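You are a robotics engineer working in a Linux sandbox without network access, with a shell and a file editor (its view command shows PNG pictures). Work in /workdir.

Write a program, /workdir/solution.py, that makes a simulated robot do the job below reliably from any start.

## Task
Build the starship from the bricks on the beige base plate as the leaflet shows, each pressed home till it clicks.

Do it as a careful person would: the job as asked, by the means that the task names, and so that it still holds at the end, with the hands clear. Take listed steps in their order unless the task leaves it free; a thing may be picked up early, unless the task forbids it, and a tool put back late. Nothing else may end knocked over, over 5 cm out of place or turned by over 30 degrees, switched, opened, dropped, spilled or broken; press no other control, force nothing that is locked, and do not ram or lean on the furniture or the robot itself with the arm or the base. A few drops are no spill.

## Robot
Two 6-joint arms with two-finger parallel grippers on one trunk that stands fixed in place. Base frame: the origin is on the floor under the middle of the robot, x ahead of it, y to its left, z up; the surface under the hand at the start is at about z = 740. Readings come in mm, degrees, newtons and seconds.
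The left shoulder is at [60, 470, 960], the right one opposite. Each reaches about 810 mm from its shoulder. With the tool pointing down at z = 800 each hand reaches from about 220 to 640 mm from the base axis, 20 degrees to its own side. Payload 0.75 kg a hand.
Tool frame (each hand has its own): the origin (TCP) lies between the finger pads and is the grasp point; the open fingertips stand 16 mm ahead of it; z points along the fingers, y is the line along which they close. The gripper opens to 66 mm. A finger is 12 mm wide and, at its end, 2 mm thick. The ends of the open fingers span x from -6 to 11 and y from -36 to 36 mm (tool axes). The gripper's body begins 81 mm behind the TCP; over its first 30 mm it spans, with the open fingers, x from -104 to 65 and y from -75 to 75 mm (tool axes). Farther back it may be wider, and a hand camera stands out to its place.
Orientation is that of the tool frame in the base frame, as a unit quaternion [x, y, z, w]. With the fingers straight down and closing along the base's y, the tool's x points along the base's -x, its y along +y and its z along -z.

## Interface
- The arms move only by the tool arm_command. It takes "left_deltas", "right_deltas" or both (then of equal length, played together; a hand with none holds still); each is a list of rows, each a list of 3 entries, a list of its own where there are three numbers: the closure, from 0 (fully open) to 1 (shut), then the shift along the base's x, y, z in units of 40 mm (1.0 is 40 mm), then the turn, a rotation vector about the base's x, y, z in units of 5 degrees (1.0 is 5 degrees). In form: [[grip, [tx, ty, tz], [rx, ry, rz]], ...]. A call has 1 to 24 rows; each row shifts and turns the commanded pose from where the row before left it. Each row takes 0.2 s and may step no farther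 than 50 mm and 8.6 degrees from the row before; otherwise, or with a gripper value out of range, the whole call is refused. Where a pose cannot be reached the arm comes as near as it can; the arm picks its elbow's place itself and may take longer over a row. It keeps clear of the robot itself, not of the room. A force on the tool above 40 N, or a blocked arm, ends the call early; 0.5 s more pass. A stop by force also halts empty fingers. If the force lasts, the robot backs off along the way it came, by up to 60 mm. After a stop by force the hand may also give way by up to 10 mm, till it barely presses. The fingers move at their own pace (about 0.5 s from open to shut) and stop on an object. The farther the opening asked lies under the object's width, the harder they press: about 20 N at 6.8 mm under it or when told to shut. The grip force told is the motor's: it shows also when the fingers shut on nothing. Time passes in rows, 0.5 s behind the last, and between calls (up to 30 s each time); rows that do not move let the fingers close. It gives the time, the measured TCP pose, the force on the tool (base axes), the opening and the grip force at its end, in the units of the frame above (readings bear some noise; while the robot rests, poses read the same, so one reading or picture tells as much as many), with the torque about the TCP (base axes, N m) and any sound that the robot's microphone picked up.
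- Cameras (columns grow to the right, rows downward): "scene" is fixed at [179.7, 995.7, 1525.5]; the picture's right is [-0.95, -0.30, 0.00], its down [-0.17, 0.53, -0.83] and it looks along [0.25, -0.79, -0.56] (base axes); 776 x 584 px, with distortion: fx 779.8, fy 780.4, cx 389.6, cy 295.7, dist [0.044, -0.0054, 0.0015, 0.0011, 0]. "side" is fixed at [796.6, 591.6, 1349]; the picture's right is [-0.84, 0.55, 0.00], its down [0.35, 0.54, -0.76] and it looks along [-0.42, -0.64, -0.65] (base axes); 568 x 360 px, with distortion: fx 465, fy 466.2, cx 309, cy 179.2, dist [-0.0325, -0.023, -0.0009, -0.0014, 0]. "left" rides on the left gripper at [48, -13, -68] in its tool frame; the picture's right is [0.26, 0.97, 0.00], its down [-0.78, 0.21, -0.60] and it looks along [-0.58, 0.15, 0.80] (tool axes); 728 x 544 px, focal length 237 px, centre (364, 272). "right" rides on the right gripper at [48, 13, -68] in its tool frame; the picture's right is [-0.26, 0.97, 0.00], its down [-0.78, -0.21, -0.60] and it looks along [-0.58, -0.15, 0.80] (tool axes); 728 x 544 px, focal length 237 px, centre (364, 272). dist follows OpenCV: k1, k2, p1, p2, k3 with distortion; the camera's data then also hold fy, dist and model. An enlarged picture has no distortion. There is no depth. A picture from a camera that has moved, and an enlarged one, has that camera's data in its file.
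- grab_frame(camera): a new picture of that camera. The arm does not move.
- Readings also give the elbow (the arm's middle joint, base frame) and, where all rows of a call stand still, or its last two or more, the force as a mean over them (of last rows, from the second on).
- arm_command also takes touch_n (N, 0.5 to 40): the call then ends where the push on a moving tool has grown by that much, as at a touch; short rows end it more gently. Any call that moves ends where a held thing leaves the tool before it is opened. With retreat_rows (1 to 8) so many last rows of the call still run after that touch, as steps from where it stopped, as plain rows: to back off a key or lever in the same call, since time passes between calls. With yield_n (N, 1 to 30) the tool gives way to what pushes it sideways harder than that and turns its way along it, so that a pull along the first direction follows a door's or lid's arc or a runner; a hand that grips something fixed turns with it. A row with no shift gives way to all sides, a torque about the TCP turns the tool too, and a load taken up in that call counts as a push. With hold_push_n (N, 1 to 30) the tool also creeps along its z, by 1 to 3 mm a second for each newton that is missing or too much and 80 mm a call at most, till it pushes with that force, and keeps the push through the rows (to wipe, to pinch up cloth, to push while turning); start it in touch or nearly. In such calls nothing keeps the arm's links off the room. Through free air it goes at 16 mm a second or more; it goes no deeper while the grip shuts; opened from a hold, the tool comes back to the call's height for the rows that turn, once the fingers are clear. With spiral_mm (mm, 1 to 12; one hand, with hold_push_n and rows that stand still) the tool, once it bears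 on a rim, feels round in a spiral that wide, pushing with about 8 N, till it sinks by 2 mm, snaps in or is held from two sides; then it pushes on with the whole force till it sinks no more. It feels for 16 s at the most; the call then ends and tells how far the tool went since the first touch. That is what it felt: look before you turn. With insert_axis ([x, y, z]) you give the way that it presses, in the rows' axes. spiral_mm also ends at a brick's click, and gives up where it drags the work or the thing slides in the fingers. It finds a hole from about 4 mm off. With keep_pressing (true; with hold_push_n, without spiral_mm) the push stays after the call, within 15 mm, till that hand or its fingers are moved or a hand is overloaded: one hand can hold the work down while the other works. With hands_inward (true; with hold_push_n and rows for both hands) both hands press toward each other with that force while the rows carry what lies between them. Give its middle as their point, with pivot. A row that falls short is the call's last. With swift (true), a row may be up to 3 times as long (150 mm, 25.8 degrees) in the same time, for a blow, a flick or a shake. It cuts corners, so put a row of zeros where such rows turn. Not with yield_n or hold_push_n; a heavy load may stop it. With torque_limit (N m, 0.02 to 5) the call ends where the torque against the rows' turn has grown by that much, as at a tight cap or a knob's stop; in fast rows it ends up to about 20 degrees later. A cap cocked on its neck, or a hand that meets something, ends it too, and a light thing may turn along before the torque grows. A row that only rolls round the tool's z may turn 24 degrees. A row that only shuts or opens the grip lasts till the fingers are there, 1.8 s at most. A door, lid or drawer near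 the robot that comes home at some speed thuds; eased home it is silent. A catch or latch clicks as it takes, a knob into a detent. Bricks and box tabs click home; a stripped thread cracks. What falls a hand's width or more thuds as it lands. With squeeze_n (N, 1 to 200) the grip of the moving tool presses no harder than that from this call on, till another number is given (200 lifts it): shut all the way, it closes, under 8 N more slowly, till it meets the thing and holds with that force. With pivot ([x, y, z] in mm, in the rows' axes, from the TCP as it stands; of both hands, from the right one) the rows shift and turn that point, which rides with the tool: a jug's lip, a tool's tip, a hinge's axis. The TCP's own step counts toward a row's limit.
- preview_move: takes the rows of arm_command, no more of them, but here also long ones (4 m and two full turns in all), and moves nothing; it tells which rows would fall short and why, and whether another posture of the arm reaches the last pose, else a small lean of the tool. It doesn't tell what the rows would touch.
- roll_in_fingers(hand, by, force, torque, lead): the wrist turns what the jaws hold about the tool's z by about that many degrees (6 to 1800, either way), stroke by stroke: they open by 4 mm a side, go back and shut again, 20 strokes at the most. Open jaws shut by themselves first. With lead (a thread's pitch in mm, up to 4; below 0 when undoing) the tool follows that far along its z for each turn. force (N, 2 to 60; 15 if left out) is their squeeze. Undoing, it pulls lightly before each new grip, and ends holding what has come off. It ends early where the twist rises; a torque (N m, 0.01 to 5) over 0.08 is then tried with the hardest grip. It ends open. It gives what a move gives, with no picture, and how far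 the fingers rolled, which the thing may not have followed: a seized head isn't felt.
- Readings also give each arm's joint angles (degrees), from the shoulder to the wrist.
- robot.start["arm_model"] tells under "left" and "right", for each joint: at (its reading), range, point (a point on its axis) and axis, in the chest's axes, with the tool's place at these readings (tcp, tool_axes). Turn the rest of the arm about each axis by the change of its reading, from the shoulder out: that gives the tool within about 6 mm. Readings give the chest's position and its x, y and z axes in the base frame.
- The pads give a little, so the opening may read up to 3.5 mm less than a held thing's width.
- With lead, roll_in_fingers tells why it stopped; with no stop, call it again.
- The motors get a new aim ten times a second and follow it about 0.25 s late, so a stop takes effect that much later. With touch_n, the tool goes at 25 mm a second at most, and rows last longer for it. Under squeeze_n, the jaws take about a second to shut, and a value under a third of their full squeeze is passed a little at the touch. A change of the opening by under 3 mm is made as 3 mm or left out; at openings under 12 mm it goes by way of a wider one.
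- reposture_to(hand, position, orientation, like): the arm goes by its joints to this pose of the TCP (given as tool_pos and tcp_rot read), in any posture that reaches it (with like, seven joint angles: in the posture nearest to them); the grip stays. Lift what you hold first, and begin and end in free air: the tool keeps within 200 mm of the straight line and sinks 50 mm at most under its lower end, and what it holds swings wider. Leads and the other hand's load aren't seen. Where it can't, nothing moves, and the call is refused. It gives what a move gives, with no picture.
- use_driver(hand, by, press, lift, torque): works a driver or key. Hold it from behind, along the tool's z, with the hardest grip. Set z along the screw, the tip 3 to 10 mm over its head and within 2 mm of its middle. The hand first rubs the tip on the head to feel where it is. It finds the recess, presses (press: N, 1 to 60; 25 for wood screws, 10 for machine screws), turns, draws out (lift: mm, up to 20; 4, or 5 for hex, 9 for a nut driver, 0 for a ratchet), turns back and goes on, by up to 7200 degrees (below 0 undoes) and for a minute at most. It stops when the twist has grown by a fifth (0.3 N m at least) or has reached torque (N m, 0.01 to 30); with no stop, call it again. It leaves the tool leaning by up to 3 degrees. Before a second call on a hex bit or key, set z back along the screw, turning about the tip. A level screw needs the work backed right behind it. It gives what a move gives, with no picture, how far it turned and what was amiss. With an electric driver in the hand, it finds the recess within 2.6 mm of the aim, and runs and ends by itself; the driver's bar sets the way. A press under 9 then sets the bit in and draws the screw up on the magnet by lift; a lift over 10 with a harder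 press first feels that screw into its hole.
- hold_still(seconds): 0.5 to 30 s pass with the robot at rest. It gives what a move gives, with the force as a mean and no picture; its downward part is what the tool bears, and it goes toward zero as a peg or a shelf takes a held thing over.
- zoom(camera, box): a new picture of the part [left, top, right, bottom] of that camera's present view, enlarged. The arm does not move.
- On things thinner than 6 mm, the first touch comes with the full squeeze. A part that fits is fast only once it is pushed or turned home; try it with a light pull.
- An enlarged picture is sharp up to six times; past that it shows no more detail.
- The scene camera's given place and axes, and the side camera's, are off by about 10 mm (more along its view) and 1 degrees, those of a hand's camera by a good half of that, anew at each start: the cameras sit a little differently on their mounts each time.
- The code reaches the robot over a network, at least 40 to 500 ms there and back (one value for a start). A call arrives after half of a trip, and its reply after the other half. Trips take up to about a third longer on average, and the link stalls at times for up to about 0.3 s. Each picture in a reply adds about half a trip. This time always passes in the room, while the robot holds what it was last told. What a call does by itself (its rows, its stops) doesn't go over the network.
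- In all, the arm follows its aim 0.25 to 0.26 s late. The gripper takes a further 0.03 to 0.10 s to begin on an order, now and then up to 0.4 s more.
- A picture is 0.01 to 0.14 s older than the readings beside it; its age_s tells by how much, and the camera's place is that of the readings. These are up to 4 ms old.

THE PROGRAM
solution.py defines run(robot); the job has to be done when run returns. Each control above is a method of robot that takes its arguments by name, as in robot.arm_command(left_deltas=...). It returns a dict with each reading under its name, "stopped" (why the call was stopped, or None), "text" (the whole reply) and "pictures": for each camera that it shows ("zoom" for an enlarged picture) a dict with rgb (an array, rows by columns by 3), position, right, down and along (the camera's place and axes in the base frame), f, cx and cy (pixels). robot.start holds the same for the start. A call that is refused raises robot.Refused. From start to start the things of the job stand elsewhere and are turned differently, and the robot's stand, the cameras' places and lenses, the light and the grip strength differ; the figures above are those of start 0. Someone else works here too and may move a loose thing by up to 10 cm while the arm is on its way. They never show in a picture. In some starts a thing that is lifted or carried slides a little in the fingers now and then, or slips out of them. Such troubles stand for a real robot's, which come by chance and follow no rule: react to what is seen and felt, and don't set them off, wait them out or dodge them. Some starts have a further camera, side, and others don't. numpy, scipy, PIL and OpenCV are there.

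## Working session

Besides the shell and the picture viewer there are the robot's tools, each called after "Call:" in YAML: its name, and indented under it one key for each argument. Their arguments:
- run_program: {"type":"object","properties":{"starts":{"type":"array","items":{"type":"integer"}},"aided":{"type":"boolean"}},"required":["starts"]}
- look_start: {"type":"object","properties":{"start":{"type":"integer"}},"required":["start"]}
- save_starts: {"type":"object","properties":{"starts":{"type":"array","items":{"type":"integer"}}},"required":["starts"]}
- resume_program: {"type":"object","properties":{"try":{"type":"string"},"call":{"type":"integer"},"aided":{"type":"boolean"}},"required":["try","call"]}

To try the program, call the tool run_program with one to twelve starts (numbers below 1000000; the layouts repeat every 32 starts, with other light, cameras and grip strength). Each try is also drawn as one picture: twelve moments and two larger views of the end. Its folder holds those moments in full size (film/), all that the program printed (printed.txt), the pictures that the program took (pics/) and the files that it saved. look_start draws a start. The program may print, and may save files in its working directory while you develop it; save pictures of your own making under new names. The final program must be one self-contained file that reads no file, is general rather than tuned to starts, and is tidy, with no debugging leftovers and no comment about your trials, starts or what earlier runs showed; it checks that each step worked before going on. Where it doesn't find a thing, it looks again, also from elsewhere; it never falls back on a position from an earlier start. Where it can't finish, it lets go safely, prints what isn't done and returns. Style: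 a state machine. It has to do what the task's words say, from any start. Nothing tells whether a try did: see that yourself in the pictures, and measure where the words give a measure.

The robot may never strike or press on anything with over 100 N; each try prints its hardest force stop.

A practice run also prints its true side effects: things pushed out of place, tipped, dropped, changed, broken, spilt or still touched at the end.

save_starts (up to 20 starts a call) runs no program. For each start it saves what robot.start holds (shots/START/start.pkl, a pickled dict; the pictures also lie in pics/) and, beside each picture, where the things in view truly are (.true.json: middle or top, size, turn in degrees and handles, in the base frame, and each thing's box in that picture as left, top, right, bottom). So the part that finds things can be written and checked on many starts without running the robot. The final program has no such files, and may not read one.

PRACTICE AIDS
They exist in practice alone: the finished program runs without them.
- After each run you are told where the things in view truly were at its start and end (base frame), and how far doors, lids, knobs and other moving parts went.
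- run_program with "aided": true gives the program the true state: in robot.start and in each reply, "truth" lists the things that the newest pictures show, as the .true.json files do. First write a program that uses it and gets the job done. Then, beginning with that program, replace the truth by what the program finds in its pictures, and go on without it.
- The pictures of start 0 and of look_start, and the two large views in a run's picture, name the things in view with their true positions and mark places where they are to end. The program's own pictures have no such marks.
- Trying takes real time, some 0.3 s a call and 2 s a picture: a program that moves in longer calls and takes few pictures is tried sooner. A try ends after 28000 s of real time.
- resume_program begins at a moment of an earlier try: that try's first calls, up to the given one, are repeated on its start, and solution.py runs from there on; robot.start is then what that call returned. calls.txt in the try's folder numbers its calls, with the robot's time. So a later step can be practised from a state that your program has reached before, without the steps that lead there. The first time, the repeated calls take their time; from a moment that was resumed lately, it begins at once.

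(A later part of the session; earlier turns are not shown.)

```bash
cd /workdir; cat src/a_base.py | sed -n 1,95p; cat src/d_arm.py
```

```text
import functools
import itertools
from collections import Counter
from dataclasses import dataclass, field

import cv2
import numpy as np
from scipy.optimize import least_squares
from scipy.spatial import ConvexHull
from scipy.spatial.transform import Rotation

# ---------------------------------------------------------------------------
# Poses (4 x 4 matrices, mm) and angles (degrees)
# ---------------------------------------------------------------------------

X, Y, Z = np.eye(3)


def unit(v):
    v = np.asarray(v, float)
    return v / np.maximum(np.linalg.norm(v, axis=-1, keepdims=True), 1e-9)


def dot(a, b):
    return (a * b).sum(-1)


def turn(vector):
    """Rotation matrix of a rotation vector in degrees."""
    return cv2.Rodrigues(np.radians(np.asarray(vector, float)))[0]


def turn_of(rotation):
    """Rotation vector, in degrees, of a rotation matrix."""
    return Rotation.from_matrix(rotation).as_rotvec(degrees=True)


def pose(rotation=None, place=(0, 0, 0)):
    result = np.eye(4)
    if rotation is not None:
        result[:3, :3] = rotation
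    result[:3, 3] = place
    return result


def inverse(p):
    return pose(p[:3, :3].T, -p[:3, :3].T @ p[:3, 3])


def apply(p, points):
    return np.asarray(points, float) @ p[:3, :3].T + p[:3, 3]


def nudged(p, step):
    """The pose shifted by step[:3] and turned about its own origin by step[3:], in the outer axes."""
    return pose(turn(step[3:]) @ p[:3, :3], p[:3, 3] + step[:3])


def shifted(p, shift):
    return pose(p[:3, :3], p[:3, 3] + shift)


def difference(a, b):
    """The step that nudges pose b onto pose a."""
    return np.r_[a[:3, 3] - b[:3, 3], turn_of(a[:3, :3] @ b[:3, :3].T)]


def heading_of(v):
    return np.degrees(np.arctan2(v[1], v[0]))


def angle_between(a, b):
    return np.degrees(np.arccos(np.clip(unit(a) @ unit(b), -1, 1)))


def wrap(angle):
    return (angle + 180) % 360 - 180


def turn_onto(a, b):
    """The smallest rotation that takes direction a to direction b."""
    axis = np.cross(a, b)
    if np.linalg.norm(axis) < 1e-9:
        axis = np.cross(a, X if abs(unit(a)[0]) < 0.9 else Y)
    return turn(unit(axis) * angle_between(a, b))


def tool_rotation(heading, tilt=0.0):
    """Fingers down and tilted toward the heading, closing across it."""
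    return turn(Z * heading) @ turn(-Y * tilt) @ np.diag([-1.0, 1.0, -1.0])


# ---------------------------------------------------------------------------
# The arms
# ---------------------------------------------------------------------------

FULL_OPENING = 66.0
TIP = 16.0                  # the fingers end this far ahead of the TCP
TIP_X = (-2.17, 7.82)       # and span this part of the tool's x
TIP_CORNERS = np.array([[x, 0, TIP] for x in TIP_X])
TIPS = TIP_CORNERS.mean(0)
MAX_STRETCH = 590.0         # from shoulder to wrist
STIFFNESS = np.array([1.6, 4.6, 4.0, 0.6, 1.5, 0.5])        # of each joint, N m a degree
JITTER = np.array([0.09, 0.17, 0.22, 0.13, 0.22, 0.2])      # degrees by which a joint that moves misses
DRIFT = np.array([0.03, 0.02, 0.1, 0.07, 0.15, 0.1])        # and by which one that should stand moves


def finger_corners(opening, side, length=38.0):
    """The wedge at the end of one finger, in the tool frame: four corners at the tip, then four farther back."""
    return np.array([(x, side * (opening / 2 + y), TIP - back)
                     for back in (0.0, length)
                     for x in (TIP_X[0] - 0.358 * back, TIP_X[1] + 0.195 * back)
                     for y in (0.099 * back, 1.61 + 0.45 * back)])


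def finger_outline(opening, side):
    """A finger with those of its edges that the hand camera sees."""
    corners = finger_corners(opening, side)
    finger = Solid(corners)
    finger.rows = []
    for a, b, part in ((0, 2, 1.0), (2, 3, 1.0), (0, 4, 1.0), (3, 7, 1.0), (2, 6, 0.6)):
        finger.add_line(corners[a], corners[a] + part * (corners[b] - corners[a]), X, X)
    finger.gather()
    return finger


def hand_points():
    """Points on the underside of the shut hand, in the tool frame, and which way each moves as it opens."""
    rows = []
    for side, back in itertools.product((-1, 1), (0, 2, 4, 6.5, 9, 12, 16, 21, 27, 34, 42, 52, 65, 80)):
        corners = finger_corners(0.0, side, back)[4:]
        rows += [(*point, side) for point in np.linspace(corners[:2], corners[2:], 5).reshape(-1, 3)]
    body = itertools.product(np.linspace(-104, 65, 7), np.linspace(-75, 75, 7), [-81])
    camera = itertools.product([66], np.linspace(-38, 38, 7), [-55])
    spur = itertools.product([-135], np.linspace(-30, 30, 5), [-100, -140])
    rows += [(*point, 0) for point in (*body, *camera, *spur)]
    return np.array(rows)[:, :3], np.array(rows)[:, 3]


HAND, HAND_OPENS = hand_points()
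HAND_MARGINS = np.where(HAND[:, 2] > -30, 0.9, 8.0)           # the room that each point needs below it
BULGES = np.array([(x, side * y, z) for side in (-1, 1)       # the robot keeps these points of the hand
                   for x, y, z in ((16, 5, 13), (2, 43, -45), (24, 41, -78), (-135, 30, -100))])
TRUNK_EDGE = np.array([208.0, 832.0])                         # ahead of or above this edge (x, z) of its body


def excess(value, free, limit):
    """A cost that is 0 up to 'free', grows to 1 at the limit, and is endless beyond it."""
    share = np.maximum((value - free) / (limit - free), 0)
    return np.where(share > 1, np.inf, share ** 2)


class Dropped(Exception):
    """The fingers have lost what they held."""


class Chain:
    """The kinematics of one arm."""
    MOVING = [0, 1, 3, 4, 5, 6]

    def __init__(self, start, side):
        model, chest = start["arm_model"][side], pose(np.transpose(start["chest axes"]), start["chest position"])
        self.rest, self.range = (np.array(model[key])[self.MOVING] for key in ("at", "range"))
        self.points = apply(chest, model["point"])[self.MOVING]
        self.axes = unit(np.array(model["axis"])[self.MOVING] @ chest[:3, :3].T)
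        self.home = chest @ pose(Rotation.from_matrix(np.transpose(model["tool_axes"])).as_matrix(), model["tcp"])
        self.shoulder = self.points[1]
        self.wrist = apply(inverse(self.home), self.points[4])
        self.upper, self.fore = np.linalg.norm(self.points[[2, 4]] - self.points[[1, 2]], axis=1)
        self.home_bends = self.bends(self.home)[0]
        self.senses = np.sign([self.bends(self.tool(self.rest + step))[0] - self.home_bends for step in np.eye(6)]).diagonal()

    def forward(self, joints):
        """The tool's pose, and its step (mm, degrees) for a degree of each joint."""
        moved, axes, points = np.eye(4), [], []
        for axis, point, angle in zip(self.axes, self.points, joints - self.rest):
            axes.append(moved[:3, :3] @ axis)
            points.append(apply(moved, point))
            rotation = turn(axis * angle)
            moved = moved @ pose(rotation, point - rotation @ point)
        tool = moved @ self.home
        return tool, np.c_[np.radians(np.cross(axes, tool[:3, 3] - points)), axes].T

    def tool(self, joints):
        return self.forward(joints)[0]

    def solve(self, target, seed=None):
        """Joint angles for a pose of the tool."""
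        joints = self.joints_of(self.bends(target)[0]) if seed is None else np.array(seed, float)
        for _ in range(30):
            tool, rates = self.forward(joints)
            error = difference(target, tool)
            if np.abs(error).max() < 1e-3:
                break
            step = np.linalg.solve(rates.T @ rates + 1e-4 * np.eye(6), rates.T @ error)
            joints += step * min(1.0, 15 / np.abs(step).max())
        return joints

    def joints_of(self, bends):
        return self.rest + self.senses * (bends - self.home_bends)

    def bends(self, tools):
        """For poses of the tool: the six angles of the arm's posture, and the distance from shoulder to wrist."""
        reach = tools[..., :3, :3] @ self.wrist + tools[..., :3, 3] - self.shoulder
        stretch, out, left = np.linalg.norm(reach, axis=-1), unit(reach), unit(np.cross(Z, reach))
        at_shoulder, at_wrist = (np.arccos(((a * a + stretch ** 2 - b * b) / (2 * a * stretch)).clip(-1, 0.99))
                                 for a, b in ((self.upper, self.fore), (self.fore, self.upper)))
        forearm = np.cos(at_wrist)[..., None] * out - np.sin(at_wrist)[..., None] * np.cross(out, left)
        hinge = unit(np.cross(forearm, tools[..., :3, 2]))
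        angles = (np.arctan2(out[..., 1], out[..., 0]), np.arcsin(out[..., 2]) + at_shoulder, at_shoulder + at_wrist,
                  np.arctan2(dot(hinge, np.cross(forearm, left)), dot(hinge, left)),
                  np.arccos(dot(forearm, tools[..., :3, 2]).clip(-1, 1)),
                  np.arctan2(dot(hinge, tools[..., :3, 0]), dot(hinge, tools[..., :3, 1])))
        return np.degrees(np.stack(angles, -1)), stretch

    def strain(self, tools):
        """For poses of the tool: how awkward each is for the arm; endless where it is out of reach."""
        angles, stretch = self.bends(tools)
        twist, bend, roll = np.abs(np.moveaxis(angles[..., 3:], -1, 0))
        beyond = (np.abs(self.joints_of(angles) - self.range.mean(1)) - np.ptp(self.range, axis=1) / 2).max(-1)
        gap = (tools[..., [0, 2], :3] @ BULGES.T + (tools[..., [0, 2], 3] - TRUNK_EDGE)[..., None]).max(-2).min(-1)
        return (2.5 * excess(stretch, 550, MAX_STRETCH) + 4 * excess(-stretch, -330, -190) + 4 * excess(beyond, -20, -6)
                + 4 * excess(twist, 25, 105) + 4 * excess(-bend, -35, -15) + 3 * excess(roll, 30, 150)
                + 5 * excess(-gap, -40, -16))

    def bearing(self, point):
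        return heading_of(point[:2] - self.shoulder[:2])


class Slack:
    """How far each joint trails its aim: a sag, and a band of friction to either side of it."""
    PRIOR = np.array([[0, -1.1, -0.6, 0, 0, 0], [0.1, 0.85, 0.35, 0.15, 0.2, 0.15]]).T

    def __init__(self):
        self.state = self.PRIOR.copy()
        self.spread = np.array([np.diag([s * s, 0.1 * s * s]) for s in self.state[:, 1]])

    def lead(self, directions):
        return self.state[:, 0] + self.state[:, 1] * directions

    def learn(self, directions, trail, travel):
        """Takes in how far the joints trail after they were asked to go in these directions."""
        self.spread[:, 0, 0] += self.PRIOR[:, 1] ** 2 * min(0.002 + 0.003 * travel, 0.2)
        for k in np.flatnonzero(directions):
            row = np.array([1.0, directions[k]])
            gain = self.spread[k] @ row / (row @ self.spread[k] @ row + JITTER[k] ** 2)
            self.state[k] += gain * np.clip(trail[k] - row @ self.state[k], -0.7, 0.7)
            self.spread[k] -= np.outer(gain, row @ self.spread[k])
        self.state[:, 1] = self.state[:, 1].clip(0.3 * self.PRIOR[:, 1], 2 * self.PRIOR[:, 1])


def camera_pose(data):
    axes = np.transpose([data["right"], data["down"], data["along"]])
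    return pose(Rotation.from_matrix(axes).as_matrix(), data["position"])


class Arm:
    """One arm with its hand and camera. Poses are true ones: the readings, corrected by the calibration."""

    def __init__(self, robot, side, sounds):
        self.robot, self.side, self.sounds = robot, side, sounds
        self.sign = 1 if side == "left" else -1
        self.chain, self.slack = Chain(robot.start, side), Slack()
        self.offsets, self.grip, self.loaded = np.zeros(6), 0.0, False
        self.note(robot.start)
        self.aim, self.aim_guessed = self.joints.copy(), False
        lens = robot.start["pictures"][side]
        self.told_mount = inverse(self.chain.tool(self.joints)) @ camera_pose(lens)
        self.mount = self.told_mount.copy()
        self.lens = Picture(lens["rgb"], lens["f"], (lens["cx"], lens["cy"]), None)

    def note(self, reply):
        """Takes over the readings of a reply."""
        self.reply = reply
        joints = np.array(self.reading("joint angles"))[Chain.MOVING]
        tool, rates = self.chain.forward(joints)
        told = pose(Rotation.from_quat(self.reading("tcp_rot")).as_matrix(), self.reading("tool_pos"))
        self.joints = joints + np.linalg.solve(rates.T @ rates + np.eye(6), rates.T @ difference(told, tool))
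        self.opening = self.reading("grip_width")
        self.sounds.update({sound: str(reply.get("heard")).count(sound) for sound in ("click", "pop")})

    def reading(self, name):
        return self.reply[f"{self.side}_{name}"]

    @property
    def tool(self):
        return self.chain.tool(self.joints + self.offsets)

    def joints_for(self, target, seed=None):
        return self.chain.solve(target, None if seed is None else seed + self.offsets) - self.offsets

    def set_opening(self, opening):
        self.grip = float(np.clip(1 - opening / FULL_OPENING, 0, 1))

    def send(self, steps, **options):
        """Plays steps (mm, degrees) as rows. Tells whether all of them ran."""
        rows = [[self.grip, (step[:3] / 40).tolist(), (step[3:] / 5).tolist()] for step in np.array(steps, float)]
        for first in range(0, len(rows), 24):
            self.note(self.robot.arm_command(**{f"{self.side}_deltas": rows[first:first + 24]}, **options))
            cut_short = self.reply["stopped"] or "out of reach" in self.reply["text"]
            if cut_short:
                self.aim, self.aim_guessed = self.joints + self.slack.lead(0), True
            if self.loaded and self.opening < 5:
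                self.loaded = False
                raise Dropped
            if cut_short:
                return False
        return True

    def play(self, aims, pause=0, **options):
        """Leads the joints' aims through these angles, one row each."""
        tools = [self.chain.tool(aim) for aim in (self.aim, *aims)]
        steps = []
        for a, b in zip(tools, tools[1:]):
            step = difference(b, a)
            count = int(max(np.linalg.norm(step[:3]) / 48, np.linalg.norm(step[3:]) / 8.4)) + 1
            steps += [step / count] * count
        self.aim = aims[-1]
        self.aim_guessed |= self.chain.bends(np.array(tools[1:]))[1].max() > MAX_STRETCH - 3
        return self.send(steps + [np.zeros(6)] * pause, **options)

    def follow(self, path, learn=True, pause=2, **options):
        """Takes the joints along a path, with each aim leading by its joint's slack."""
        start = self.joints
        directions = np.sign(np.diff([start, *path], axis=0).round(2))
        done = self.play(path + self.slack.lead(directions), pause, **options)
        if done and learn and not self.aim_guessed:
            trail = self.aim - self.joints
            self.aim_guessed = np.abs(trail - self.slack.lead(directions[-1])).max() > 1.9
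            self.slack.learn(directions[-1], trail, np.abs(self.joints - start)[1:5].sum())
        return done

    def glide(self, target, **options):
        return self.glide_through([target], **options)

    def glide_through(self, targets, stride=20.0, **options):
        """Goes straight from one target to the next."""
        path = [self.joints]
        for start, target in zip([self.tool, *targets], targets):
            step = difference(target, start)
            count = int(max(np.linalg.norm(step[:3]) / stride, np.linalg.norm(step[3:]) / 6)) + 1
            for k in range(1, count + 1):
                path.append(self.joints_for(nudged(start, step * k / count), path[-1]))
        return self.follow(np.array(path[1:]), **options)

    def travel(self, target, ceiling, load=(), clearance=20.0):
        """Goes to the target up and over what lies between; ceiling gives the height of that at some places."""
        if self.aim_guessed:
            self.glide(shifted(self.tool, Z * max(ceiling(self.tool[None, :3, 3])[0] + 50 - self.tool[2, 3], 5)), learn=False)
            self.swing(shifted(self.tool, Z * 5))
        start, last = self.tool, self.joints_for(target)
        step = difference(target, start)
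        count = int(max(np.linalg.norm(step[:3]) / (28 if self.loaded else 40), np.abs(last - self.joints).max() / 7)) + 2
        points, path = np.vstack([HAND, *load]), []
        heights = np.linspace(*(apply(end, TIPS)[2] for end in (start, target)), count + 1)
        for joints, height in zip(np.linspace(self.joints, last, count + 1), heights):
            tool = self.chain.tool(joints + self.offsets)
            at = apply(tool, points)
            lift = max(height - apply(tool, TIPS)[2], (ceiling(at) + clearance - at[:, 2]).max())
            path.append(self.joints_for(shifted(tool, Z * lift), joints))
        return self.follow(np.array([path[0], *path, path[-1], last]))

    def rates_at(self, point):
        """The step of a point of the tool (given in the tool frame) for a degree of each joint."""
        tool, rates = self.chain.forward(self.joints + self.offsets)
        rates[:3] += np.radians(np.cross(rates[3:].T, tool[:3, :3] @ point)).T
        return rates

    def miss(self, target, point):
        """The step that is left for that point to the target."""
        return difference(target @ pose(None, point), self.tool @ pose(None, point))

    def trim(self, target, point, tolerances, **options):
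        """One small correction, by those joints whose move gains more than their jitter costs."""
        rates, error = self.rates_at(point) / np.c_[tolerances], self.miss(target, point) / tolerances
        best = np.inf, None
        for chosen in itertools.product((False, True), repeat=6):
            used = rates * chosen
            change = np.linalg.solve(used.T @ used + 0.05 * np.eye(6), used.T @ error)
            cost = np.square(error - used @ change).sum() + np.square(rates * np.where(chosen, JITTER, DRIFT)).sum()
            if any(chosen) and cost < best[0]:
                best = cost, change
        return self.follow(np.array([self.joints + best[1]]), pause=1, **options)

    def settle(self, target, point, tolerances, rounds=8, **options):
        """Corrects the pose till the point is within the tolerances (mm and degrees, base axes)."""
        for _ in range(rounds):
            if np.linalg.norm(self.miss(target, point) / tolerances) < 1:
                return True
            if not self.trim(target, point, tolerances, **options):
                break
        return np.linalg.norm(self.miss(target, point) / tolerances) < 1

    def loading(self, force, point):
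        """By how much the aims have to lead for a point of the tool to bear down with that force (N)."""
        return -force * np.degrees(self.rates_at(point)[2]) / 1000 / STIFFNESS

    def push(self, force, point, rows=1, pause=2):
        """Bears down with the point on what it touches."""
        aim = self.joints + self.slack.lead(0) + self.loading(force, point)
        return self.play(np.linspace(self.aim, aim, rows + 1)[1:], pause)

    def slide(self, point, shift):
        """Moves a point that rests on something a few mm sideways. The shoulder's turn and the wrist do that in
        short steps, while friction holds the weight of the arm; after each step the point is set down again."""
        change, down = np.zeros(6), np.sign(self.loading(1, point)) * (0, 1, 0, 0, 0, 0)
        change[[0, 4]] = np.linalg.solve(self.rates_at(point)[:2, [0, 4]], shift[:2])
        count, aims = int(np.linalg.norm(shift) / 1.8) + 1, []
        for share in np.arange(1, count + 1) / count:
            aim = self.joints + share * change + self.slack.lead(np.sign(change))
            aims += [aim - 0.25 * down] * 3 + [aim + down * self.slack.state[:, 1] + self.loading(1.5, point)] * 2
        return self.play(np.array(aims), 1)

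    def turn_about(self, point, turns):
        """Turns about the point through these rotation vectors, bearing down as before."""
        start, aims = self.chain.tool(self.aim) @ pose(None, point), [self.aim]
        for vector in turns:
            aims.append(self.chain.solve(nudged(start, np.r_[0, 0, 0, vector]) @ pose(None, -point), aims[-1]))
        return self.play(np.array(aims[1:]))

    def wiggle(self, point, swing, rest=0):
        """Turns to and fro about the point by a rotation vector, and ends turned by another."""
        return self.turn_about(point, np.outer((0.6, 1, 0, -1, -0.6, 0.2, 0, 0), swing) + rest)

    def swing(self, target):
        """Goes to the target by the joints, through free air."""
        joints = self.joints_for(target)
        aim = joints + self.slack.lead(np.sign(joints - self.joints))
        self.slack.learn(np.zeros(6), None, np.abs(joints - self.joints)[1:5].sum())
        tool = self.chain.tool(aim)
        try:
            self.note(self.robot.reposture_to(
                hand=self.side, position=tool[:3, 3].tolist(),
                orientation=Rotation.from_matrix(tool[:3, :3]).as_quat().tolist(), like=np.insert(aim, 2, 0.0).tolist()))
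            self.aim, self.aim_guessed = aim, False
        except self.robot.Refused:
            self.glide(target)

    def move_fingers(self, opening, **options):
        self.set_opening(opening)
        return self.send([np.zeros(6)] * 2, **options)

    def look(self, points):
        """An enlarged picture of the part of the hand camera's view that holds the points."""
        self.lens.camera = self.tool @ self.mount
        size = self.lens.size
        pixels = self.lens.project(points).clip(0, size)
        part = np.clip((np.ptp(pixels, axis=0) / size).max(), 1 / 6, 1)
        corner = np.clip((pixels.min(0) + pixels.max(0) - part * size) / 2, 0, size * (1 - part))
        return self.zoom([*corner, *(corner + part * size)])

    def zoom(self, box):
        reply = self.robot.zoom(camera=self.side, box=[int(b) for b in box])
        data = reply["pictures"]["zoom"]
        self.note({**self.reply, "heard": None, **reply})
        picture = Picture(brightened(data["rgb"]), data["f"], (data["cx"] - 0.5, data["cy"] - 0.5), self.tool @ self.mount)
        return picture.without([apply(self.tool, finger_corners(self.opening, side, 65.0)) for side in (-1, 1)], 0.5)

    def fingers(self, margin=0.5):
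        """The fingers, as things that block the view."""
        return [(Solid(finger_corners(self.opening, side, 45.0), spacing=99), self.tool, margin) for side in (-1, 1)]

    def calibrate_camera(self):
        """Finds the camera's true place on the hand from a picture of the fingers. Tells whether it did."""
        self.move_fingers(48.0)
        picture = self.look(apply(self.tool, box_corners((-15, -42, -8), (25, 42, 30))))
        picture = Picture(picture.rgb, picture.focal, picture.centre, self.told_mount)
        parts = [(finger_outline(self.opening, side), np.eye(4)) for side in (-1, 1)]
        points, tangents, weights, _, _ = visible_edges(picture, parts, np.eye(4))
        near_tip = points[:, 2] > 0
        maps, guesses = EdgeMaps(picture, 5, 150), []
        middle, sight = np.array([3.0, 0, 10]), unit([3.0, 0, 10] - picture.eye)
        for depth in np.arange(-21, 22, 3.0):
            score, shift = maps.best_shift(points[near_tip] + depth * sight, tangents[near_tip], weights[near_tip])
            sideways = picture.camera[:3, :2] @ shift / picture.scale_at(middle + depth * sight)
            guesses.append((score, pose(None, depth * sight + sideways)))
        guesses.sort(key=lambda guess: -guess[0])
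        fit = max((fit_pose(picture, parts, guess, [8] * 3 + [0.6] * 3, [2.5, 2, 1.5, 1, 0.7, 0.5, 0.4],
                            prior=np.eye(4)) for _, guess in guesses[:4]), key=lambda fit: fit.score)
        if fit.share > 0.7:
            self.mount = inverse(fit.pose) @ self.told_mount
        return fit.share > 0.7
```

```bash
cd /workdir; tail -40 runs/033_start4/log.txt | cut -c1-260; sed -n 148,170p runs/033_start4/calls.txt | cut -c1-220; cat dev/lean1.py; cat dev/exp33.py
```

```text
[118]    hold True 0.71 [-0.2  0.1  0.3 -1.2 -0.5  0.7] y 0.10 w 14.8 29.1
[118] SET_DOWN t=251 
[118]    setting_down 9.5 [ 412. -130.  769.] tilt -20 heading -14
[120]    RELEASE_AT 2x4 face from [ 0.4  0.2 -0.9] angle 0.6 y 0.02 tilt -19 fall 0.2 [ 406.5 -127.6  754.3]
[123]    id 123 [ 406. -128.  754.] dark grey 2x4 0.92 [ 0.2 -0.2 -2.7] down [ 0.  -0.1 -1. ] 1.2s
[123] CHOOSE t=260 lean [('red 2x2 slope', array([543., 302., 750.]), array([ 0.6,  0.3, -0.8])), ('white 2x3 slope', array([624., 143., 749.]), array([-0. , -0.6, -0.8]))] 2
[123] INSPECT t=260 red 2x2 slope for None at [543. 302. 750.]: left cost 11.3 tilt 11 heading -111 twist 0 opening 24
[128]    id 128 [543. 302. 750.] none 5.3s
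[128] LOST t=273 
[128] SURVEY t=273 [-0.8  0.   0.   1.1  1.9  2. ] [ 1.2  0.1  0.3 -2.6 -0.7 -7.2]
[131] IDENTIFY t=285 
[133]    id 133 [543. 302. 746.] red 2x2 slope 0.83 [-0.3 -1.1  5.1] down [ 0.7  0.3 -0.7] 2.3s
[133] CHOOSE t=288 lean [('white 2x3 slope', array([624., 143., 749.]), array([-0. , -0.6, -0.8])), ('red 2x2 slope', array([543., 301., 751.]), array([ 0.7,  0.3, -0.7]))] 2
[133] INSPECT t=288 red 2x2 slope for None at [543. 301. 751.]: left cost 12.4 tilt 10 heading -112 twist 0 opening 24
[135]    id 135 [543. 301. 751.] red 2x2 slope 0.88 [-0.6 -0.6 -0.1] down [ 0.7  0.3 -0.7] 1.8s
[135] GRASP t=296 red 2x2 slope for None at [542. 301. 751.]: left cost 12.5 tilt 11 heading -113 twist 0 opening 24 corr [ 0.  -0.1 -0.1]
[141]    settle True 0 [ 1.  -0.2 -0.7  0.1  0.  -0. ]
[144]    hold True 0.88 [-0.5  0.3  2.2 -0.2  2.2 -0.4] y 0.34 w 14.8 28.9
[144] SET_DOWN t=307 
[144]    setting_down 10.9 [391.  83. 773.] tilt -20 heading -120
[146]    RELEASE_AT 2x2 slope face from [ 0.7  0.3 -0.7] angle 12.5 y 0.01 tilt -20 fall -2.5 [392.6  86.9 752.9]
[149]    id 149 [393.  87. 754.] red 2x2 slope 0.88 [ 0.5  1.6 -0.1] down [ 0.  0. -1.] 1.2s
[149] CHOOSE t=317 lean [('white 2x3 slope', array([624., 143., 749.]), array([-0. , -0.6, -0.8]))] 1
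[149] INSPECT t=317 white 2x3 slope for None at [624. 143. 749.]: left cost 36.5 tilt 32 heading -35 twist 48 opening 43
[150]      travel miss [ 4.8 -0.6  9.9 -0.4 -1.   0. ] joints [ 24.  57.  56.  28.  41. -35.]
[151]    id 151 [624. 143. 749.] white 2x3 slope 0.77 [-0.1 -0.  -0.3] down [-0.  -0.6 -0.8] 1.3s
[151] GRASP t=324 white 2x3 slope for None at [624. 143. 749.]: left cost 36.8 tilt 31 heading -34 twist 48 opening 44 corr [ 0.3 -0.2 -0.3]
[158]    settle True 1 [-0.7 -0.  -0.6 -1.4  0.5 -0.2]
[159] MISSED t=333 
[162]    id 162 [624. 143. 749.] none 1.4s
[162] LOST t=337 
[162] SURVEY t=337 [-0.8  0.   0.   1.1  1.9  2. ] [ 1.2  0.1  0.3 -2.6 -0.7 -7.2]
[164] IDENTIFY t=341 
[165]      travel miss [-1.2  1.8 -6.8  0.4  0.2 -0.2] joints [29. 48. 56. -0. 52. -4.]
[166]    id 166 [624. 143. 746.] none 1.5s
[168]    id 168 [654.  36. 746.] white 2x3 slope 0.94 [ 10.4 -10.4  -1.8] down [ 0.4 -0.   0.9] 1.5s
[168] CHOOSE t=349 lean [] 0
[168] FINISH t=349 
[170] built 0 t=356 real=642 grasp=3 missed=1 set_down=2 dropped=0 lost=2 search=0 regrip=0 land=0 hook=0 level=0 press=0 lift_off=0 tug=0 tamp=0 stop=0
[170] {'reposture_to': 14, 'reposture_to#': 12, 'arm_command': 213, 'arm_command#': 83, 'zoom': 79, 'zoom#': 75} cpu 98 23:11:00
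148 317.6 s arm_command
149 317.7 s zoom
150 324.0 s arm_command
151 324.2 s zoom
152 326.4 s arm_command
153 327.4 s arm_command
154 329.2 s arm_command
155 329.3 s zoom
156 331.1 s arm_command
157 331.2 s zoom
158 332.3 s arm_command
159 333.7 s arm_command
160 335.2 s arm_command
161 337.0 s arm_command
162 337.1 s zoom
163 341.9 s arm_command
164 342.1 s zoom
165 345.1 s arm_command
166 345.2 s zoom
167 349.6 s arm_command
168 349.7 s zoom
169 355.8 s arm_command
170 356.6 s reposture_to
from env import *
start=pickle.load(open('/workdir/shots/6/start.pkl','rb'))
class R: start=start
arms=[Arm(R,s,Counter()) for s in ('left','right')]
def scene_of(run,n):
    sc=Scene(); sc.board,sc.rim,sc.clutter,sc.ground,sc.board_corners=pickle.load(open(f'/workdir/runs/{run}/scene.pkl','rb'))
    st=[m for m in pickle.load(open(f'/workdir/runs/{run}/pics.pkl','rb')) if m['n']>=n][0]['before']
    sc.plate=st['plate']; sc.bricks=[Brick(c,SHAPES[n],p) for c,n,p in st['bricks']]; sc.built=[LEAFLET[k] for k in st['built']]; return sc
def tilt_of(T): return np.degrees(np.arctan2(-T[2, 0], -T[2, 2]))
def show(p):
    T=p.brick.pose@p.askew; return '%s %.1f%s tilt %d head %d roll %d turn %d open %d tips z %s'%(p.arm.side,p.cost,'!'*int(p.cramped),tilt_of(T),heading_of(-T[:3,0]),np.degrees(np.arcsin(T[2,1])),np.linalg.norm(difference(p.held,p.askew)[3:]),p.opening,[apply(T,finger_corners(p.opening,s)[:4])[:,2].min().round(1) for s in (-1,1)])
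if __name__=='__main__':
    sc=scene_of('032_start44',1352); pl=Planner(sc,arms); b=sc.bricks[0]; print(b.pose, sc.board_corners)
    for RAISE in (0,0.03,0.06,0.1):
        t=time.time(); print(RAISE,show(pl.picking(b,LEAFLET[-1])),time.time()-t)

# ---- experiment: leaning bricks, then turning a slope off its face ----
GOAL = ['face']; NN = [0]; FORCE = [None]; SKIP = []
_fl, _tp = flips_left, tipping
def flips_left(shape, downs):
    r = _fl(shape, downs)
    return np.select([r == 1.9, r == 1], [0, 2], 1) if GOAL[0] == 'face' and SUBJECT[0] else r
def tipping(brick, grips):
    f, c = _tp(brick, grips)
    return f, c if FORCE[0] is None else c + 1000 * (DROP_TILTS != FORCE[0])
SUBJECT = [None]
def down_of(b): return -b.pose[2, :3]
@wrap_(Planner, 'setting_down')
def _(inner, self, arm, brick, held, part):
    r = inner(self, arm, brick, held, part)
    if SUBJECT[0] and GOAL[0] == 'upright' and _fl(brick.shape, down_of(brick)) == 1.9 and tilt_of(r[1]) > 42:
        NN[0] += 1; FORCE[0] = (45, 50, 55)[(NN[0] + int(abs(self.scene.board_corners[0, 0]))) % 3]; r = inner(self, arm, brick, held, part); FORCE[0] = None
    return r
@wrap_(Builder, 'let_go')
def _(inner, self, opening):
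    if self.arm.loaded:
        P = self.arm.tool @ self.held; d = -P[2, :3]
        log('   RELEASE_AT', self.plan.brick.shape.name, GOAL[0], 'from', down_of(self.plan.brick), 'angle %.1f y %.2f' % (np.degrees(np.arctan2(d[0], -d[2])), d[1]), 'tilt %d' % tilt_of(self.arm.tool), 'fall %.1f' % self.scene.relief(P[:3, 3]).drop(apply(P, self.plan.brick.shape.extremes)), P[:3, 3])
    return inner(self, opening)
@wrap_(Builder, 'choose')
def _(inner, self):
    sc = self.scene; self.tries.clear(); PROGRESS[1] = self.arm.reply['time']; TAG[0] = 'choose'; SNAPS.setdefault(CALLS[0], ('choose', freeze(self)))
    if self.arm.reply['time'] > 800: return self.finish
    lean = [b for b in sc.bricks if angle_between(nearest_down(b.shape, down_of(b)), down_of(b)) > 10 and len(b.failed) < 3]
    plans = [p for p in (self.planner.picking(b, None) for b in lean) if p.cost < np.inf]
    log('CHOOSE t=%d' % self.arm.reply['time'], 'lean', [(bname(b), b.pose[:3, 3].round(), down_of(b)) for b in lean], len(plans))
    if plans and not SUBJECT[0]:
        self.plan = min(plans, key=lambda p: p.cost); return self.inspect
    if not SUBJECT[0]: SUBJECT[0] = SHAPES['2x3 slope' if int(abs(sc.board_corners[0, 1])) % 4 == 0 else '2x2 slope']; sc.bricks.sort(key=lambda b: -np.linalg.norm(b.pose[:2, 3] - (420, 0)) + 1000 * (_fl(b.shape, down_of(b)) == 1.9))
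    b = [b for b in sc.bricks if b.shape is SUBJECT[0]][-1]; f = _fl(b.shape, down_of(b))
    if f == 1.9 and GOAL[0] == 'face' or f <= 1 and GOAL[0] == 'upright': b.moves = 0; GOAL[0] = 'face' if GOAL[0] == 'upright' else 'upright'
    self.plan = self.planner.picking(b, None)
    return self.inspect if self.plan.cost < np.inf else self.finish
```

```bash
cd /workdir; cat src/e_finding.py | sed -n 75,215p; sed -n 95,156p src/b_shapes.py
```

```text
        fit = fit_pose(picture, parts, where, [2] * 3 + [1.5] * 3, [1.0, 0.8, 0.8, 0.6, 0.4])
        best = max(best, fit, key=lambda fit: fit.share)
        if best.share > 0.75:
            break
    return best


def count_studs(picture, parts, fit, guess, doubt=0.03):
    """Moves a fit by whole studs to where the plate's edges, and the guess, agree best with it."""
    fits = {(0, 0): fit}

    def worth(move):
        if move not in fits:
            fits[move] = rate_pose(picture, parts, fit.pose @ pose(None, (PITCH * move[0], PITCH * move[1], 0)))
        return fits[move].score - doubt * np.square(difference(fits[move].pose, guess)[:2]).sum()

    move = (0, 0)
    for _ in range(5):
        move = max([(move[0] + a, move[1] + b) for a, b in ((0, 0), (1, 0), (-1, 0), (0, 1), (0, -1))], key=worth)
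    return fit_pose(picture, parts, fits[move].pose, [2] * 3 + [1.5] * 3, [0.6, 0.4])


def search_plate(picture, parts, guess, reach):
    """Finds the plate by its outline, within so many mm and about a third as many degrees of a guess."""
    scale = min(1.6, 70 / reach)
    view = picture.aimed(guess[:3, 3], 85 + reach, scale)
    maps, found = EdgeMaps(view, 3, int(reach * scale)), []
    for yaw, lift in itertools.product(np.arange(-int(reach / 8), int(reach / 8) + 1) * 2.5, (-0.3, 0, 0.3)):
        where = nudged(guess, np.r_[lift * reach * unit(view.eye - guess[:3, 3]), 0, 0, yaw])
        points, tangents, weights, _, _ = visible_edges(view.unmasked(), parts, where, details=False)
        score, shift = maps.best_shift(apply(where, points), tangents @ where[:3, :3].T, weights)
        found.append((score, swung(view, where, shift)))
    best, loose = Fit(guess), [20] * 3 + [4] * 3
    for _, where in sorted(found, key=lambda entry: -entry[0])[:3]:
        where = fit_pose(picture, parts, where, loose, [4, 2.5, 1.5], details=False).pose
        fit = fit_pose(picture, parts, where, loose, [2.5, 1.5, 1.0, 0.6, 0.4])
        if fit.share < 0.7:
            fit = max(fit, track_plate(picture, parts, where, 3.0), key=lambda f: f.score)
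        best = max(best, count_studs(picture, parts, fit, where), key=lambda f: f.score)
        if best.share > 0.6 and best.outline > 0.7:
            break
    return best


def resting_downs(shape):
    """The directions, in a brick's frame, that point down when it rests on a level surface; upright first."""
    if shape.form == "slope":
        return [-Z, Y, -Y, -X, unit((HEIGHT - LIP + STUD_HEIGHT, 0, (shape.length - 1) * PITCH + 1.5))]
    return [-Z, Z, Y] + [X] * (shape.length > 2)


def nearest_down(shape, down):
    """The way of resting that is nearest to a direction in the brick's frame."""
    downs = [d * sign for d in resting_downs(shape) for sign in ([1] if shape.form == "slope" else [1, -1])]
    if shape.form == "round":
        downs.append(unit(down * (1, 1, 0)))
    elif shape.symmetry == 4:
        downs += [X, -X]
    return max(downs, key=lambda d: d @ down)


def roll_out(shape, downs):
    """What points down, in its own frame, once a brick that is let go with these pointing down has come to rest."""
    spokes = shape.extremes - shape.mass_centre
    for _ in range(45):
        lowest = spokes[(downs @ spokes.T).argmax(-1)]
        downs = unit(downs - 0.05 * unit(lowest - downs * dot(lowest, downs)[..., None]))
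    return downs


def rotations_of(shape, downs, leans=(np.eye(3),), step=10):
    for down, lean in itertools.product(downs, leans):
        full = 360 // shape.symmetry if abs(down[2]) > 0.999 else 360
        for yaw in range(0, full, step):
            yield lean @ turn(Z * yaw) @ turn_onto(down, -Z)


class Matcher:
    """Tries shapes in many attitudes on the part of a picture around a spot."""
    LEANS = [turn(turn(Z * direction) @ X * angle) for angle, step in ((17, 45), (33, 30)) for direction in range(0, 360, step)]

    def __init__(self, picture, spot, reach, others):
        """others: the bricks, as (shape, pose), that are known already."""
        scale = min(2.2, picture.scale_at(spot), 36 / reach)
        self.others = [(s, where, 0.0) for s, where in others if np.linalg.norm(where[:3, 3] - spot) < 50 + reach]
        beside = [apply(where, s.corners) for s, where, _ in self.others
                  if np.linalg.norm(where[:2, 3] - spot[:2]) > s.high[0] + 2]
        self.spot, self.view = spot, picture.aimed(spot, 30 + reach, scale).without(beside, 0.0)
        self.maps = EdgeMaps(self.view, 2, int(reach * scale))
        self.fine = picture.aimed(spot, 32 + reach, min(7.0, picture.scale_at(spot)))
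        self.waiting, self.fits = {}, {}

    def offer(self, shape, rotations):
        for rotation in rotations:
            where = pose(rotation, self.spot)
            points, tangents, weights, _ = shape.edges(apply(inverse(where), self.view.eye))
            score, shift = self.maps.best_shift(apply(where, points), tangents @ rotation.T, weights)
            self.waiting.setdefault(shape, []).append((score, swung(self.view, where, shift)))

    def refine(self, shape, where, reaches=(1.8, 1.2, 0.8, 0.5, 0.4)):
        fit = fit_pose(self.fine, [(shape, np.eye(4))], where, [6] * 3 + [8] * 3, reaches, self.others)
        if any(other.contains(apply(inverse(at), fit.pose[:3, 3]), 1.0) or shape.contains(apply(inverse(fit.pose), at[:3, 3]), 1.0)
               for other, at, _ in self.others):
            fit = Fit(where)
        self.fits[shape] = max(self.fits.get(shape, fit), fit, key=lambda f: f.score)

    def take_offers(self, shape, count):
        offers = sorted(self.waiting[shape], key=lambda offer: -offer[0])
        self.waiting[shape] = offers[count:]
        for _, where in offers[:count]:
            self.refine(shape, where)

    def leader(self):
        return max(self.fits, key=lambda shape: self.fits[shape].score)

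    def extend(self, short):
        """A fit may cover only a part of a longer brick, so the longer ones are tried from its ends."""
        where = self.fits[short].pose
        for shape, yaw in itertools.product(SHAPES.values(), range(0, 360, 90 if short.length == 2 else 180)):
            if shape.length > short.length:
                self.refine(shape, where @ pose(turn(Z * yaw)) @ pose(None, X * (shape.length - short.length) * PITCH / 2))

    def search(self, leaning):
        """Tries all bricks lying flat; if need be then the given ones leaning, first upright and then any way up."""
        for shapes, downs, leans, keep in ((SHAPES.values(), slice(None), [np.eye(3)], 4),
                                           (leaning, slice(1), self.LEANS, 8), (leaning, slice(1, None), self.LEANS, 12)):
            for shape in shapes:
                self.offer(shape, rotations_of(shape, resting_downs(shape)[downs], leans, 10 if keep < 12 else 15))
                self.take_offers(shape, keep)
            shape = self.leader()
            self.take_offers(shape, 4 if self.fits[shape].sure else 16)
            self.refine(shape, self.fits[shape].pose, (1.2, 0.8, 0.8, 0.5, 0.4))
            if self.fits[shape].share > 0.5:
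                self.extend(shape)
            shape = self.leader()
            fit = self.fits[shape]
            if fit.sure or fit.share < 0.3 or not leaning:
                break
        return shape, fit


        angles = np.arctan2(eye[1], eye[0]) + np.array([-1, 1]) * np.arccos(self.high[0] / reach)
        flanks = np.array([[self.high[0] * np.cos(t), self.high[0] * np.sin(t), z]
                           for t in angles for z in np.linspace(self.low[2] + 0.6, self.high[2] - 0.6, 8)])
        extra = flanks, np.tile(Z, (16, 1)), np.full(16, 1.2 * reach / np.linalg.norm(eye)), np.zeros(16, bool)
        return tuple(np.concatenate(pair) for pair in zip(found, extra))


def box_corners(low, high):
    return np.array(list(itertools.product(*zip(low, high))), float)


def stud_grid(along, across):
    return [((i - (along - 1) / 2) * PITCH, (j - (across - 1) / 2) * PITCH)
            for i in range(along) for j in range(across)]


def complete(shape):
    """Adds the hull around a solid and its studs, and a sparse set of points on its edges."""
    top = shape.high[2] + STUD_HEIGHT
    caps = [(x + STUD_RADIUS * np.cos(a), y + STUD_RADIUS * np.sin(a), top)
            for x, y in shape.studs for a in np.arange(8) * np.pi / 4]
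    hull = ConvexHull(np.vstack([shape.corners, caps]))
    shape.extremes, shape.outer = hull.points[hull.vertices], np.unique(hull.equations.round(6), axis=0)
    shape.outline = np.vstack([shape.extremes, shape.points[~shape.detail]])
    return shape


def brick_shape(name, length, form):
    """A brick two studs wide. Its origin is the middle of its body; a slope falls toward +x."""
    x, y, z = length * PITCH / 2 - PLAY, PITCH - PLAY, HEIGHT / 2
    studs = stud_grid(length, 2)
    if form == "round":
        ring = np.arange(40) * np.pi / 20
        corners = [(y * np.cos(a), y * np.sin(a), h) for a in ring for h in (-z, z)]
    elif form == "slope":
        profile = [(-x, -z), (x, -z), (x, LIP - z), (PITCH - x - PLAY, z), (-x, z)]
        corners, studs = [(u, v, w) for u, w in profile for v in (-y, y)], studs[:2]
    else:
        corners = box_corners((-x, -y, -z), (x, y, z))
    shape = Solid(corners, studs, smooth=form == "round")
    if form == "round":
        shape.add_circle((0, 0, -z), y - WALL, -Z, walled=False, count=32)
    else:
        inner = np.array([(1, 1), (-1, 1), (-1, -1), (1, -1)]) * (x - WALL, y - WALL)
        for a, b in zip(inner, np.roll(inner, 1, axis=0)):
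            shape.add_line((*a, -z), (*b, -z), -Z, -Z, detail=True)
    for (u, _), radius in itertools.product(stud_grid(length - 1, 1), (3.25, STUD_RADIUS)):
        shape.add_circle((u, 0, -z), radius, -Z, walled=False)
    shape.gather()
    shape.name, shape.form, shape.length = name, form, length
    shape.symmetry = 1 if form == "slope" else 4 if length == 2 else 2
    shape.middle = X * (1.0 - length) * (form == "slope")
    shape.mass_centre = shape.middle + Z * (0.5 if form == "slope" else 1.7)
    return complete(shape)


SHAPES = {name: brick_shape(name, length, form) for name, length, form in (
    ("2x2", 2, "box"), ("2x3", 3, "box"), ("2x4", 4, "box"), ("2x6", 6, "box"),
    ("2x2 slope", 2, "slope"), ("2x3 slope", 3, "slope"), ("round", 2, "round"))}
PLATE_HALF = PLATE_STUDS * PITCH / 2 - PLAY
PLATE = complete(Solid(box_corners((-PLATE_HALF, -PLATE_HALF, -PLATE_THICKNESS), (PLATE_HALF, PLATE_HALF, 0)),
                       stud_grid(PLATE_STUDS, PLATE_STUDS)))
```

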